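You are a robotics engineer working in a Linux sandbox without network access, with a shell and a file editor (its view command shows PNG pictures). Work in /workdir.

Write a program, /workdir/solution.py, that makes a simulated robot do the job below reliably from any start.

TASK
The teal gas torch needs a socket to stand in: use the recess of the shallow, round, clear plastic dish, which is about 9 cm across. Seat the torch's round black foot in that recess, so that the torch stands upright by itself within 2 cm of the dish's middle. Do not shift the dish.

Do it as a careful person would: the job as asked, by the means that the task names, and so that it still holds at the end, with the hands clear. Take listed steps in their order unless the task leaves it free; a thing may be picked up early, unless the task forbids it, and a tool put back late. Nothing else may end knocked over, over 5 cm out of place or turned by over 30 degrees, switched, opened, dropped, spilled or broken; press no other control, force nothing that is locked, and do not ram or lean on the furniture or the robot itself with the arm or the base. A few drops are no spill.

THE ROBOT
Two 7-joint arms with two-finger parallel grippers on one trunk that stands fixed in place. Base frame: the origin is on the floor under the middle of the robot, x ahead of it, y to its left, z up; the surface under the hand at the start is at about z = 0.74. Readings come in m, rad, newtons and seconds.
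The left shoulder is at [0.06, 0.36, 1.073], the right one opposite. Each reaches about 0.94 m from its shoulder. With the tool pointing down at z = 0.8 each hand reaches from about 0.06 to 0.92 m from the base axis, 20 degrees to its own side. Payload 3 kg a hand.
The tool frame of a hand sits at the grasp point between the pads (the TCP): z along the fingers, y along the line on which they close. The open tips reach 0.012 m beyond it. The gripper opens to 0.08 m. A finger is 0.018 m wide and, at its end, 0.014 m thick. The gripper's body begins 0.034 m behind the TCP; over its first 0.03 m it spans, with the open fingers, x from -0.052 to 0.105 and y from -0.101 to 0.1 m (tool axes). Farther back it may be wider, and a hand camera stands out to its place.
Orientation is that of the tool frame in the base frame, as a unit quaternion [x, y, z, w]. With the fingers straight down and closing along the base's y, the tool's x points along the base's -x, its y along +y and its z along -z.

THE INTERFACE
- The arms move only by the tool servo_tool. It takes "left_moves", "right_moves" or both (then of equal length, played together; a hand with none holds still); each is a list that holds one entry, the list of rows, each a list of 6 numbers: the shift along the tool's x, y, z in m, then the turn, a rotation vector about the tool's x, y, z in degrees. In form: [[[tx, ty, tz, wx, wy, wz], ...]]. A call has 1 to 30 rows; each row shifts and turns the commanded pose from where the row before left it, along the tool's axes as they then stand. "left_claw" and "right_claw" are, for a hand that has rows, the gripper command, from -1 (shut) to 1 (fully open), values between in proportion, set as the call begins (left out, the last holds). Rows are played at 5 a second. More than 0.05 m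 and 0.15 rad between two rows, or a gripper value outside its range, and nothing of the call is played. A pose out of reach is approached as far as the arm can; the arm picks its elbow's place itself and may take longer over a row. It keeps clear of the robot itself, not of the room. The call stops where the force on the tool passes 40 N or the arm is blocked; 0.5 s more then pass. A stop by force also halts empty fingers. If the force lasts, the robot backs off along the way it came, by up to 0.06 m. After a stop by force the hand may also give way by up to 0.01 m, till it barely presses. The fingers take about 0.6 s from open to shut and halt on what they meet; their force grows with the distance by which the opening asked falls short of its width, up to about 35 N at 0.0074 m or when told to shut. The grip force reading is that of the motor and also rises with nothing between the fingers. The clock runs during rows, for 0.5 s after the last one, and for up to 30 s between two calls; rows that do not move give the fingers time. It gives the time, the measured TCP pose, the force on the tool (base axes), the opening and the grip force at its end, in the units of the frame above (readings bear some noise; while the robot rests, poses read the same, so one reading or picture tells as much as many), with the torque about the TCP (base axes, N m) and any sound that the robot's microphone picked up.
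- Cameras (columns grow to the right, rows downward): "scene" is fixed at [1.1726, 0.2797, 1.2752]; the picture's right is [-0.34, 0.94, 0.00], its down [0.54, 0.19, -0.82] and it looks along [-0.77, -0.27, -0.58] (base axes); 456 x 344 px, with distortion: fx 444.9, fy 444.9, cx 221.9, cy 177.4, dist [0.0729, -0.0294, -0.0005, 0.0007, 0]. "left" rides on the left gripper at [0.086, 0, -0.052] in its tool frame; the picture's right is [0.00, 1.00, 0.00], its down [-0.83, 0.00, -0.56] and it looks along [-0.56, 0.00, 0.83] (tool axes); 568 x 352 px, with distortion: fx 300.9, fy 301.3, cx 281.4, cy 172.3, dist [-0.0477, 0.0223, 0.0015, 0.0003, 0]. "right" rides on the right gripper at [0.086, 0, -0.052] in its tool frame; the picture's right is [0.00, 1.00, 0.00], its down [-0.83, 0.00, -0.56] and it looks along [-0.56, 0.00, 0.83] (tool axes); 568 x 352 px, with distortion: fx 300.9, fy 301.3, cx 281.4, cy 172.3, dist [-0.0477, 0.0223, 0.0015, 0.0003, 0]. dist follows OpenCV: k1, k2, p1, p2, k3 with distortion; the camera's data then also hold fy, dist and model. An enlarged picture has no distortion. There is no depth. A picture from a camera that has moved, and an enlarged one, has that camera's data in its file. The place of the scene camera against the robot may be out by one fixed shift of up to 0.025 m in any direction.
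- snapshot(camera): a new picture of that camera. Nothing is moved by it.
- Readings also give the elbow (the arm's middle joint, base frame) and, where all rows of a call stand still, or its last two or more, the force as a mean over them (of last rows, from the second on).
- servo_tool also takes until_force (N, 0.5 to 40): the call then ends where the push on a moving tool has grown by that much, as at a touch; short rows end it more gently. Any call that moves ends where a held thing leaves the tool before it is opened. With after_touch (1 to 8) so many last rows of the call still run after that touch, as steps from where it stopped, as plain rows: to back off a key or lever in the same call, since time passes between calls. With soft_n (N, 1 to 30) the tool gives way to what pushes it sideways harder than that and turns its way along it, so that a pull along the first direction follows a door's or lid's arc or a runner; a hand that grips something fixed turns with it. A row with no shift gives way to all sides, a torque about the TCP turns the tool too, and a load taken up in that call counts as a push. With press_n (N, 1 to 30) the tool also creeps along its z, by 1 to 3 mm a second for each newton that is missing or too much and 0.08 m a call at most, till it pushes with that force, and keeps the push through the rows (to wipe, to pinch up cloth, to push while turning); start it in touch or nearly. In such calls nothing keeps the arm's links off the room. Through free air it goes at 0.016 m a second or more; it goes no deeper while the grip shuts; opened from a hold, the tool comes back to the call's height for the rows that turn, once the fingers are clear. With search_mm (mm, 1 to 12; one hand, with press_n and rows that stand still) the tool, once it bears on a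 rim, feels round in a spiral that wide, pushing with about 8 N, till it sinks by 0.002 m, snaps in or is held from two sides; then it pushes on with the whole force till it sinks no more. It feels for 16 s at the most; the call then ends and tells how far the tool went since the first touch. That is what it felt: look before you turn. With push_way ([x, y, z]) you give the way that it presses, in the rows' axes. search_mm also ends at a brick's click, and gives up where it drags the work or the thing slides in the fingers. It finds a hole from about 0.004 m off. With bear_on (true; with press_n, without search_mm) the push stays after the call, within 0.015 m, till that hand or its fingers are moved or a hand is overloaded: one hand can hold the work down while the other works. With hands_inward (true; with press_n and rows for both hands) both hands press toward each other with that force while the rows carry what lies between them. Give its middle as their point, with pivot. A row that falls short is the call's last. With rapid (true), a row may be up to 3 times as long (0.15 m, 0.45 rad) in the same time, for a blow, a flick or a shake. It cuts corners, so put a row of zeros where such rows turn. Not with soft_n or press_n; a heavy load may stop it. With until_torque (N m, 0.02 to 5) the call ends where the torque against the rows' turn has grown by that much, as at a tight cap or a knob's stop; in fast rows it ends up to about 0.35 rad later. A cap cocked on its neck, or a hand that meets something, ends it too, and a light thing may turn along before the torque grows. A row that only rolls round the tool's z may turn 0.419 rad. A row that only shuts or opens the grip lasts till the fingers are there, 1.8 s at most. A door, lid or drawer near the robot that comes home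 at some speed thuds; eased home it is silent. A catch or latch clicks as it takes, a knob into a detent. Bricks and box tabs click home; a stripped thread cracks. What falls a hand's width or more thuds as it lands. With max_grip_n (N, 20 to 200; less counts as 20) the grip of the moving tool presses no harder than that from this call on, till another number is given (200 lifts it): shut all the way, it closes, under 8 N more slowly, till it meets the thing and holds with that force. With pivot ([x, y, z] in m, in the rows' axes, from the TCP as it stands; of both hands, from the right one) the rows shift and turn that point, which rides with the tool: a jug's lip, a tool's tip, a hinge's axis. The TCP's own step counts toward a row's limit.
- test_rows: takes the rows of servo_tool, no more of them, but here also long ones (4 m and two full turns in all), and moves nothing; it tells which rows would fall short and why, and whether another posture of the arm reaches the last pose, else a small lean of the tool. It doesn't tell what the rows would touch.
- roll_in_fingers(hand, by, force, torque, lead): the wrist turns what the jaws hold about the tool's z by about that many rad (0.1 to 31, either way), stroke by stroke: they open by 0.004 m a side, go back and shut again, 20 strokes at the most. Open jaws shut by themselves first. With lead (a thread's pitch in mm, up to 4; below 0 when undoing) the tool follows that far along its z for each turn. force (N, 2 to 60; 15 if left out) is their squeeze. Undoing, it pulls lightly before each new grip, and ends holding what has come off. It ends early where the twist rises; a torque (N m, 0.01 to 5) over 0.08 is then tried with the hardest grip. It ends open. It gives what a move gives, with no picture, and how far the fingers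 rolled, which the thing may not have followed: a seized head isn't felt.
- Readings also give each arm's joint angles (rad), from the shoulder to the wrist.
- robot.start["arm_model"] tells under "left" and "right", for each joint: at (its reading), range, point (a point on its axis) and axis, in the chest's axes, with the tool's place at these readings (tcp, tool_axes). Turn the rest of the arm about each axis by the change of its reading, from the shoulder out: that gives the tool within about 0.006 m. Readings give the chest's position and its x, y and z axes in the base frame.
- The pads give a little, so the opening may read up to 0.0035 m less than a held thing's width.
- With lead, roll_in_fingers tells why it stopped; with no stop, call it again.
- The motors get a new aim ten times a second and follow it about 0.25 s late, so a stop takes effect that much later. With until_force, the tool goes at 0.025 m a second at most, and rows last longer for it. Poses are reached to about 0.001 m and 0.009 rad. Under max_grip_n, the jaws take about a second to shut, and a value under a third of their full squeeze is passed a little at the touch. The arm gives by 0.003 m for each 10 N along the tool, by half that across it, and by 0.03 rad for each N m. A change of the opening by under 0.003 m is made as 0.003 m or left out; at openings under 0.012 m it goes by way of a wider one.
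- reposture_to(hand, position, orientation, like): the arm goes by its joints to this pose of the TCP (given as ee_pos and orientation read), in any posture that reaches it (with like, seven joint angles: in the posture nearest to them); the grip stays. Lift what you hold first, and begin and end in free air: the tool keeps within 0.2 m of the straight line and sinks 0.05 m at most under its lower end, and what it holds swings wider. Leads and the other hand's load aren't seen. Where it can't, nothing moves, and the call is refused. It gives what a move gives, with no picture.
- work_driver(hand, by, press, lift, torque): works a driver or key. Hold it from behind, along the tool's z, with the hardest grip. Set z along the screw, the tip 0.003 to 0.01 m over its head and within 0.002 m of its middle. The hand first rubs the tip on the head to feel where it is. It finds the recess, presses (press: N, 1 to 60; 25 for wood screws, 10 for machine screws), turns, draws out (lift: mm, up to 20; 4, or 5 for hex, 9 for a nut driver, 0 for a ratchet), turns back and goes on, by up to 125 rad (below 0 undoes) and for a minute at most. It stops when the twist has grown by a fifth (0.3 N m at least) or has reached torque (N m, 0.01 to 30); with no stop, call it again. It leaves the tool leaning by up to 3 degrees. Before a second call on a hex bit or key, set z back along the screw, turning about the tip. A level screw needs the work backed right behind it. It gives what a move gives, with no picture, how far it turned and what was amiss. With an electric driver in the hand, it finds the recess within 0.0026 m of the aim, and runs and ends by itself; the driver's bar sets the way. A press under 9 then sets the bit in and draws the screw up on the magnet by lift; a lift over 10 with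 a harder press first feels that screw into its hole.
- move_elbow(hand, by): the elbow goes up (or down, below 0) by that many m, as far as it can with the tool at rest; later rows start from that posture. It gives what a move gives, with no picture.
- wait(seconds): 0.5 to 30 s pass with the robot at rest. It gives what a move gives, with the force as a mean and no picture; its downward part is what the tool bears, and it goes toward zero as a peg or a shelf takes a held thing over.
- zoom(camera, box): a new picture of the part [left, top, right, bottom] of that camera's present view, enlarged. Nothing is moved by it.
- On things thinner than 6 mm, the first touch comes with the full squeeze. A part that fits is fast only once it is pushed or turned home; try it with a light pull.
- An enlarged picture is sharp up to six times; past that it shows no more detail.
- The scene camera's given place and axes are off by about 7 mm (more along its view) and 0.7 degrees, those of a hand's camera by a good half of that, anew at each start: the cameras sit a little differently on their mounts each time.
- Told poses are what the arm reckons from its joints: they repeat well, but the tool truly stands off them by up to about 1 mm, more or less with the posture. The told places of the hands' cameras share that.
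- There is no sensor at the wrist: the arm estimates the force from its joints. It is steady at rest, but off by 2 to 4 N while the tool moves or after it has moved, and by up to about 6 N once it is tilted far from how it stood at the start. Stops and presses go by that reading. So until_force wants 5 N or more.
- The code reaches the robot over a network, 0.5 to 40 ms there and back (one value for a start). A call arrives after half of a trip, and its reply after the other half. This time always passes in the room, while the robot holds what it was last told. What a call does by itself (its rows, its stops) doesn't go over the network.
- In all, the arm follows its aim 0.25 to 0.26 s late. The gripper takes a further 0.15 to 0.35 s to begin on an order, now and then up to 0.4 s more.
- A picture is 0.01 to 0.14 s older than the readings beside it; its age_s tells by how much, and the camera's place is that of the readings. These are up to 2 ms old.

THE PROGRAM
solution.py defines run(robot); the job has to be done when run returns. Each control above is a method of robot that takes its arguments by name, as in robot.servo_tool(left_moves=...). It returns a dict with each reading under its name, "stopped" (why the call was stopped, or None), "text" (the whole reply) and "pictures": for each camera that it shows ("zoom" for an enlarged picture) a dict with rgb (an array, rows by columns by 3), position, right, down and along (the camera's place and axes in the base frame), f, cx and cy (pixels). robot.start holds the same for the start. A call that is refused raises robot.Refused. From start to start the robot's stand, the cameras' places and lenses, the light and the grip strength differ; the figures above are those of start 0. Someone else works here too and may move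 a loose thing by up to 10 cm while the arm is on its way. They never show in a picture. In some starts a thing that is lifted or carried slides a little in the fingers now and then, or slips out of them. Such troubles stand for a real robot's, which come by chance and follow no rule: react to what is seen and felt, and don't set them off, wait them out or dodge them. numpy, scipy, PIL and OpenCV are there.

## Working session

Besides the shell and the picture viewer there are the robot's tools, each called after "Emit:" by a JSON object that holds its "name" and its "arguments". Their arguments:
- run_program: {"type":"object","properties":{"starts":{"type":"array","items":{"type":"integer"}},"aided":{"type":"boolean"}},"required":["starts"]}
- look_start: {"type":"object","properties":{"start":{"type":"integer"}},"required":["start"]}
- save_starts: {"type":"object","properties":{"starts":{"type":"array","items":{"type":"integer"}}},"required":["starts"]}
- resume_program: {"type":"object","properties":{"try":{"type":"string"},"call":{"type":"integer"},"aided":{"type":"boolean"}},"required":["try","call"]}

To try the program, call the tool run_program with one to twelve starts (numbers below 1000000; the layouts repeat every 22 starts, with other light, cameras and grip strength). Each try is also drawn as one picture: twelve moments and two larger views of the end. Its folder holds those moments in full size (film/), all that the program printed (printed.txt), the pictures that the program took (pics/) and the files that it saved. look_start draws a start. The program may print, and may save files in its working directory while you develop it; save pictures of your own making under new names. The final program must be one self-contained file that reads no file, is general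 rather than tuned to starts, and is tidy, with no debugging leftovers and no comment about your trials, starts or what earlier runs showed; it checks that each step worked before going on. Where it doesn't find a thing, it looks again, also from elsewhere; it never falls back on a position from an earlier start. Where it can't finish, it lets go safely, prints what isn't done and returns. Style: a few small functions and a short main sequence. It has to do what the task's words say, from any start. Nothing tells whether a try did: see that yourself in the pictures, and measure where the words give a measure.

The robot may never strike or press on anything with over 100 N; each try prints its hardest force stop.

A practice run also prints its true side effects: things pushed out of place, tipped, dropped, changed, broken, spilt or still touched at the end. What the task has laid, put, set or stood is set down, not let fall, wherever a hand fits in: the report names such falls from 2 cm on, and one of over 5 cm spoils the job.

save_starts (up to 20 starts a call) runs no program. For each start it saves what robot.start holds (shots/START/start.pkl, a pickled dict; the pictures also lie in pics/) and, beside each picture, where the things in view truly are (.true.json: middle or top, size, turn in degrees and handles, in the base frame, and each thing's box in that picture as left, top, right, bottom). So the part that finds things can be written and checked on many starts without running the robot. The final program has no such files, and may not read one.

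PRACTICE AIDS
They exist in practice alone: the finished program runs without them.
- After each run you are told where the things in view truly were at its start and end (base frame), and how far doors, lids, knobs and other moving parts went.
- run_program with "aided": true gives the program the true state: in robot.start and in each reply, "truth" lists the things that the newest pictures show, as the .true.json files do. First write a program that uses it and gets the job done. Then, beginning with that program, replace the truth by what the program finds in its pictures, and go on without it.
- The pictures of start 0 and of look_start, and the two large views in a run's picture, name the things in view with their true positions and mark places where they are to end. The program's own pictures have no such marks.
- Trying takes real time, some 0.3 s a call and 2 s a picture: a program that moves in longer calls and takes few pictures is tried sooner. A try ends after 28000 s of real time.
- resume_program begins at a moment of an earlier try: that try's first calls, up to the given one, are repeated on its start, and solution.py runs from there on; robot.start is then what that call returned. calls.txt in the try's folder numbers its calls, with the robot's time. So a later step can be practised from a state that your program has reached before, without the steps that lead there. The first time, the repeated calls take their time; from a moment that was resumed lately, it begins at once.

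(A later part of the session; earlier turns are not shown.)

View /workdir/runs/022_start219/film.png

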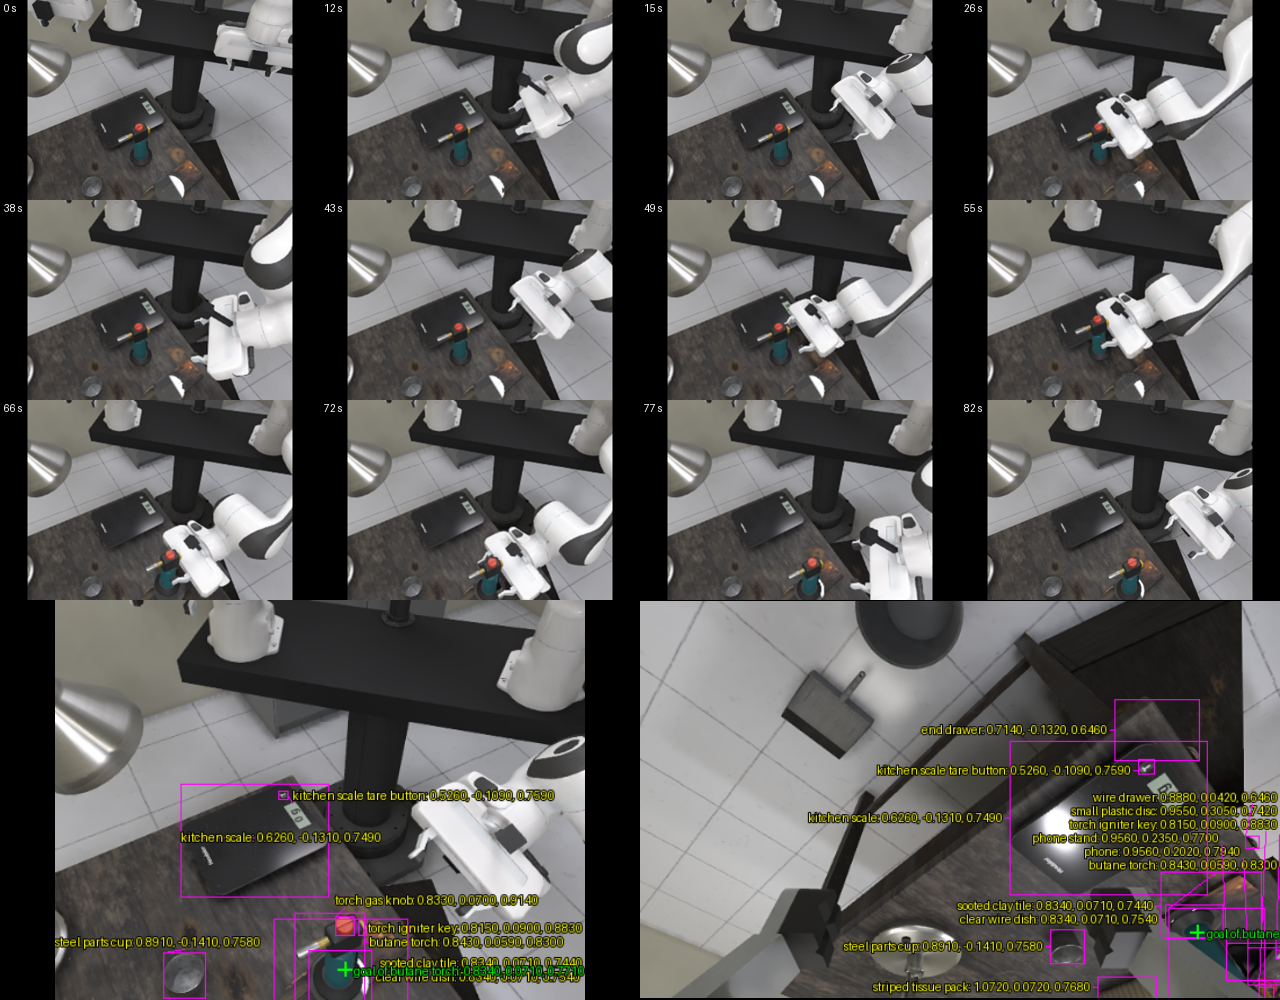

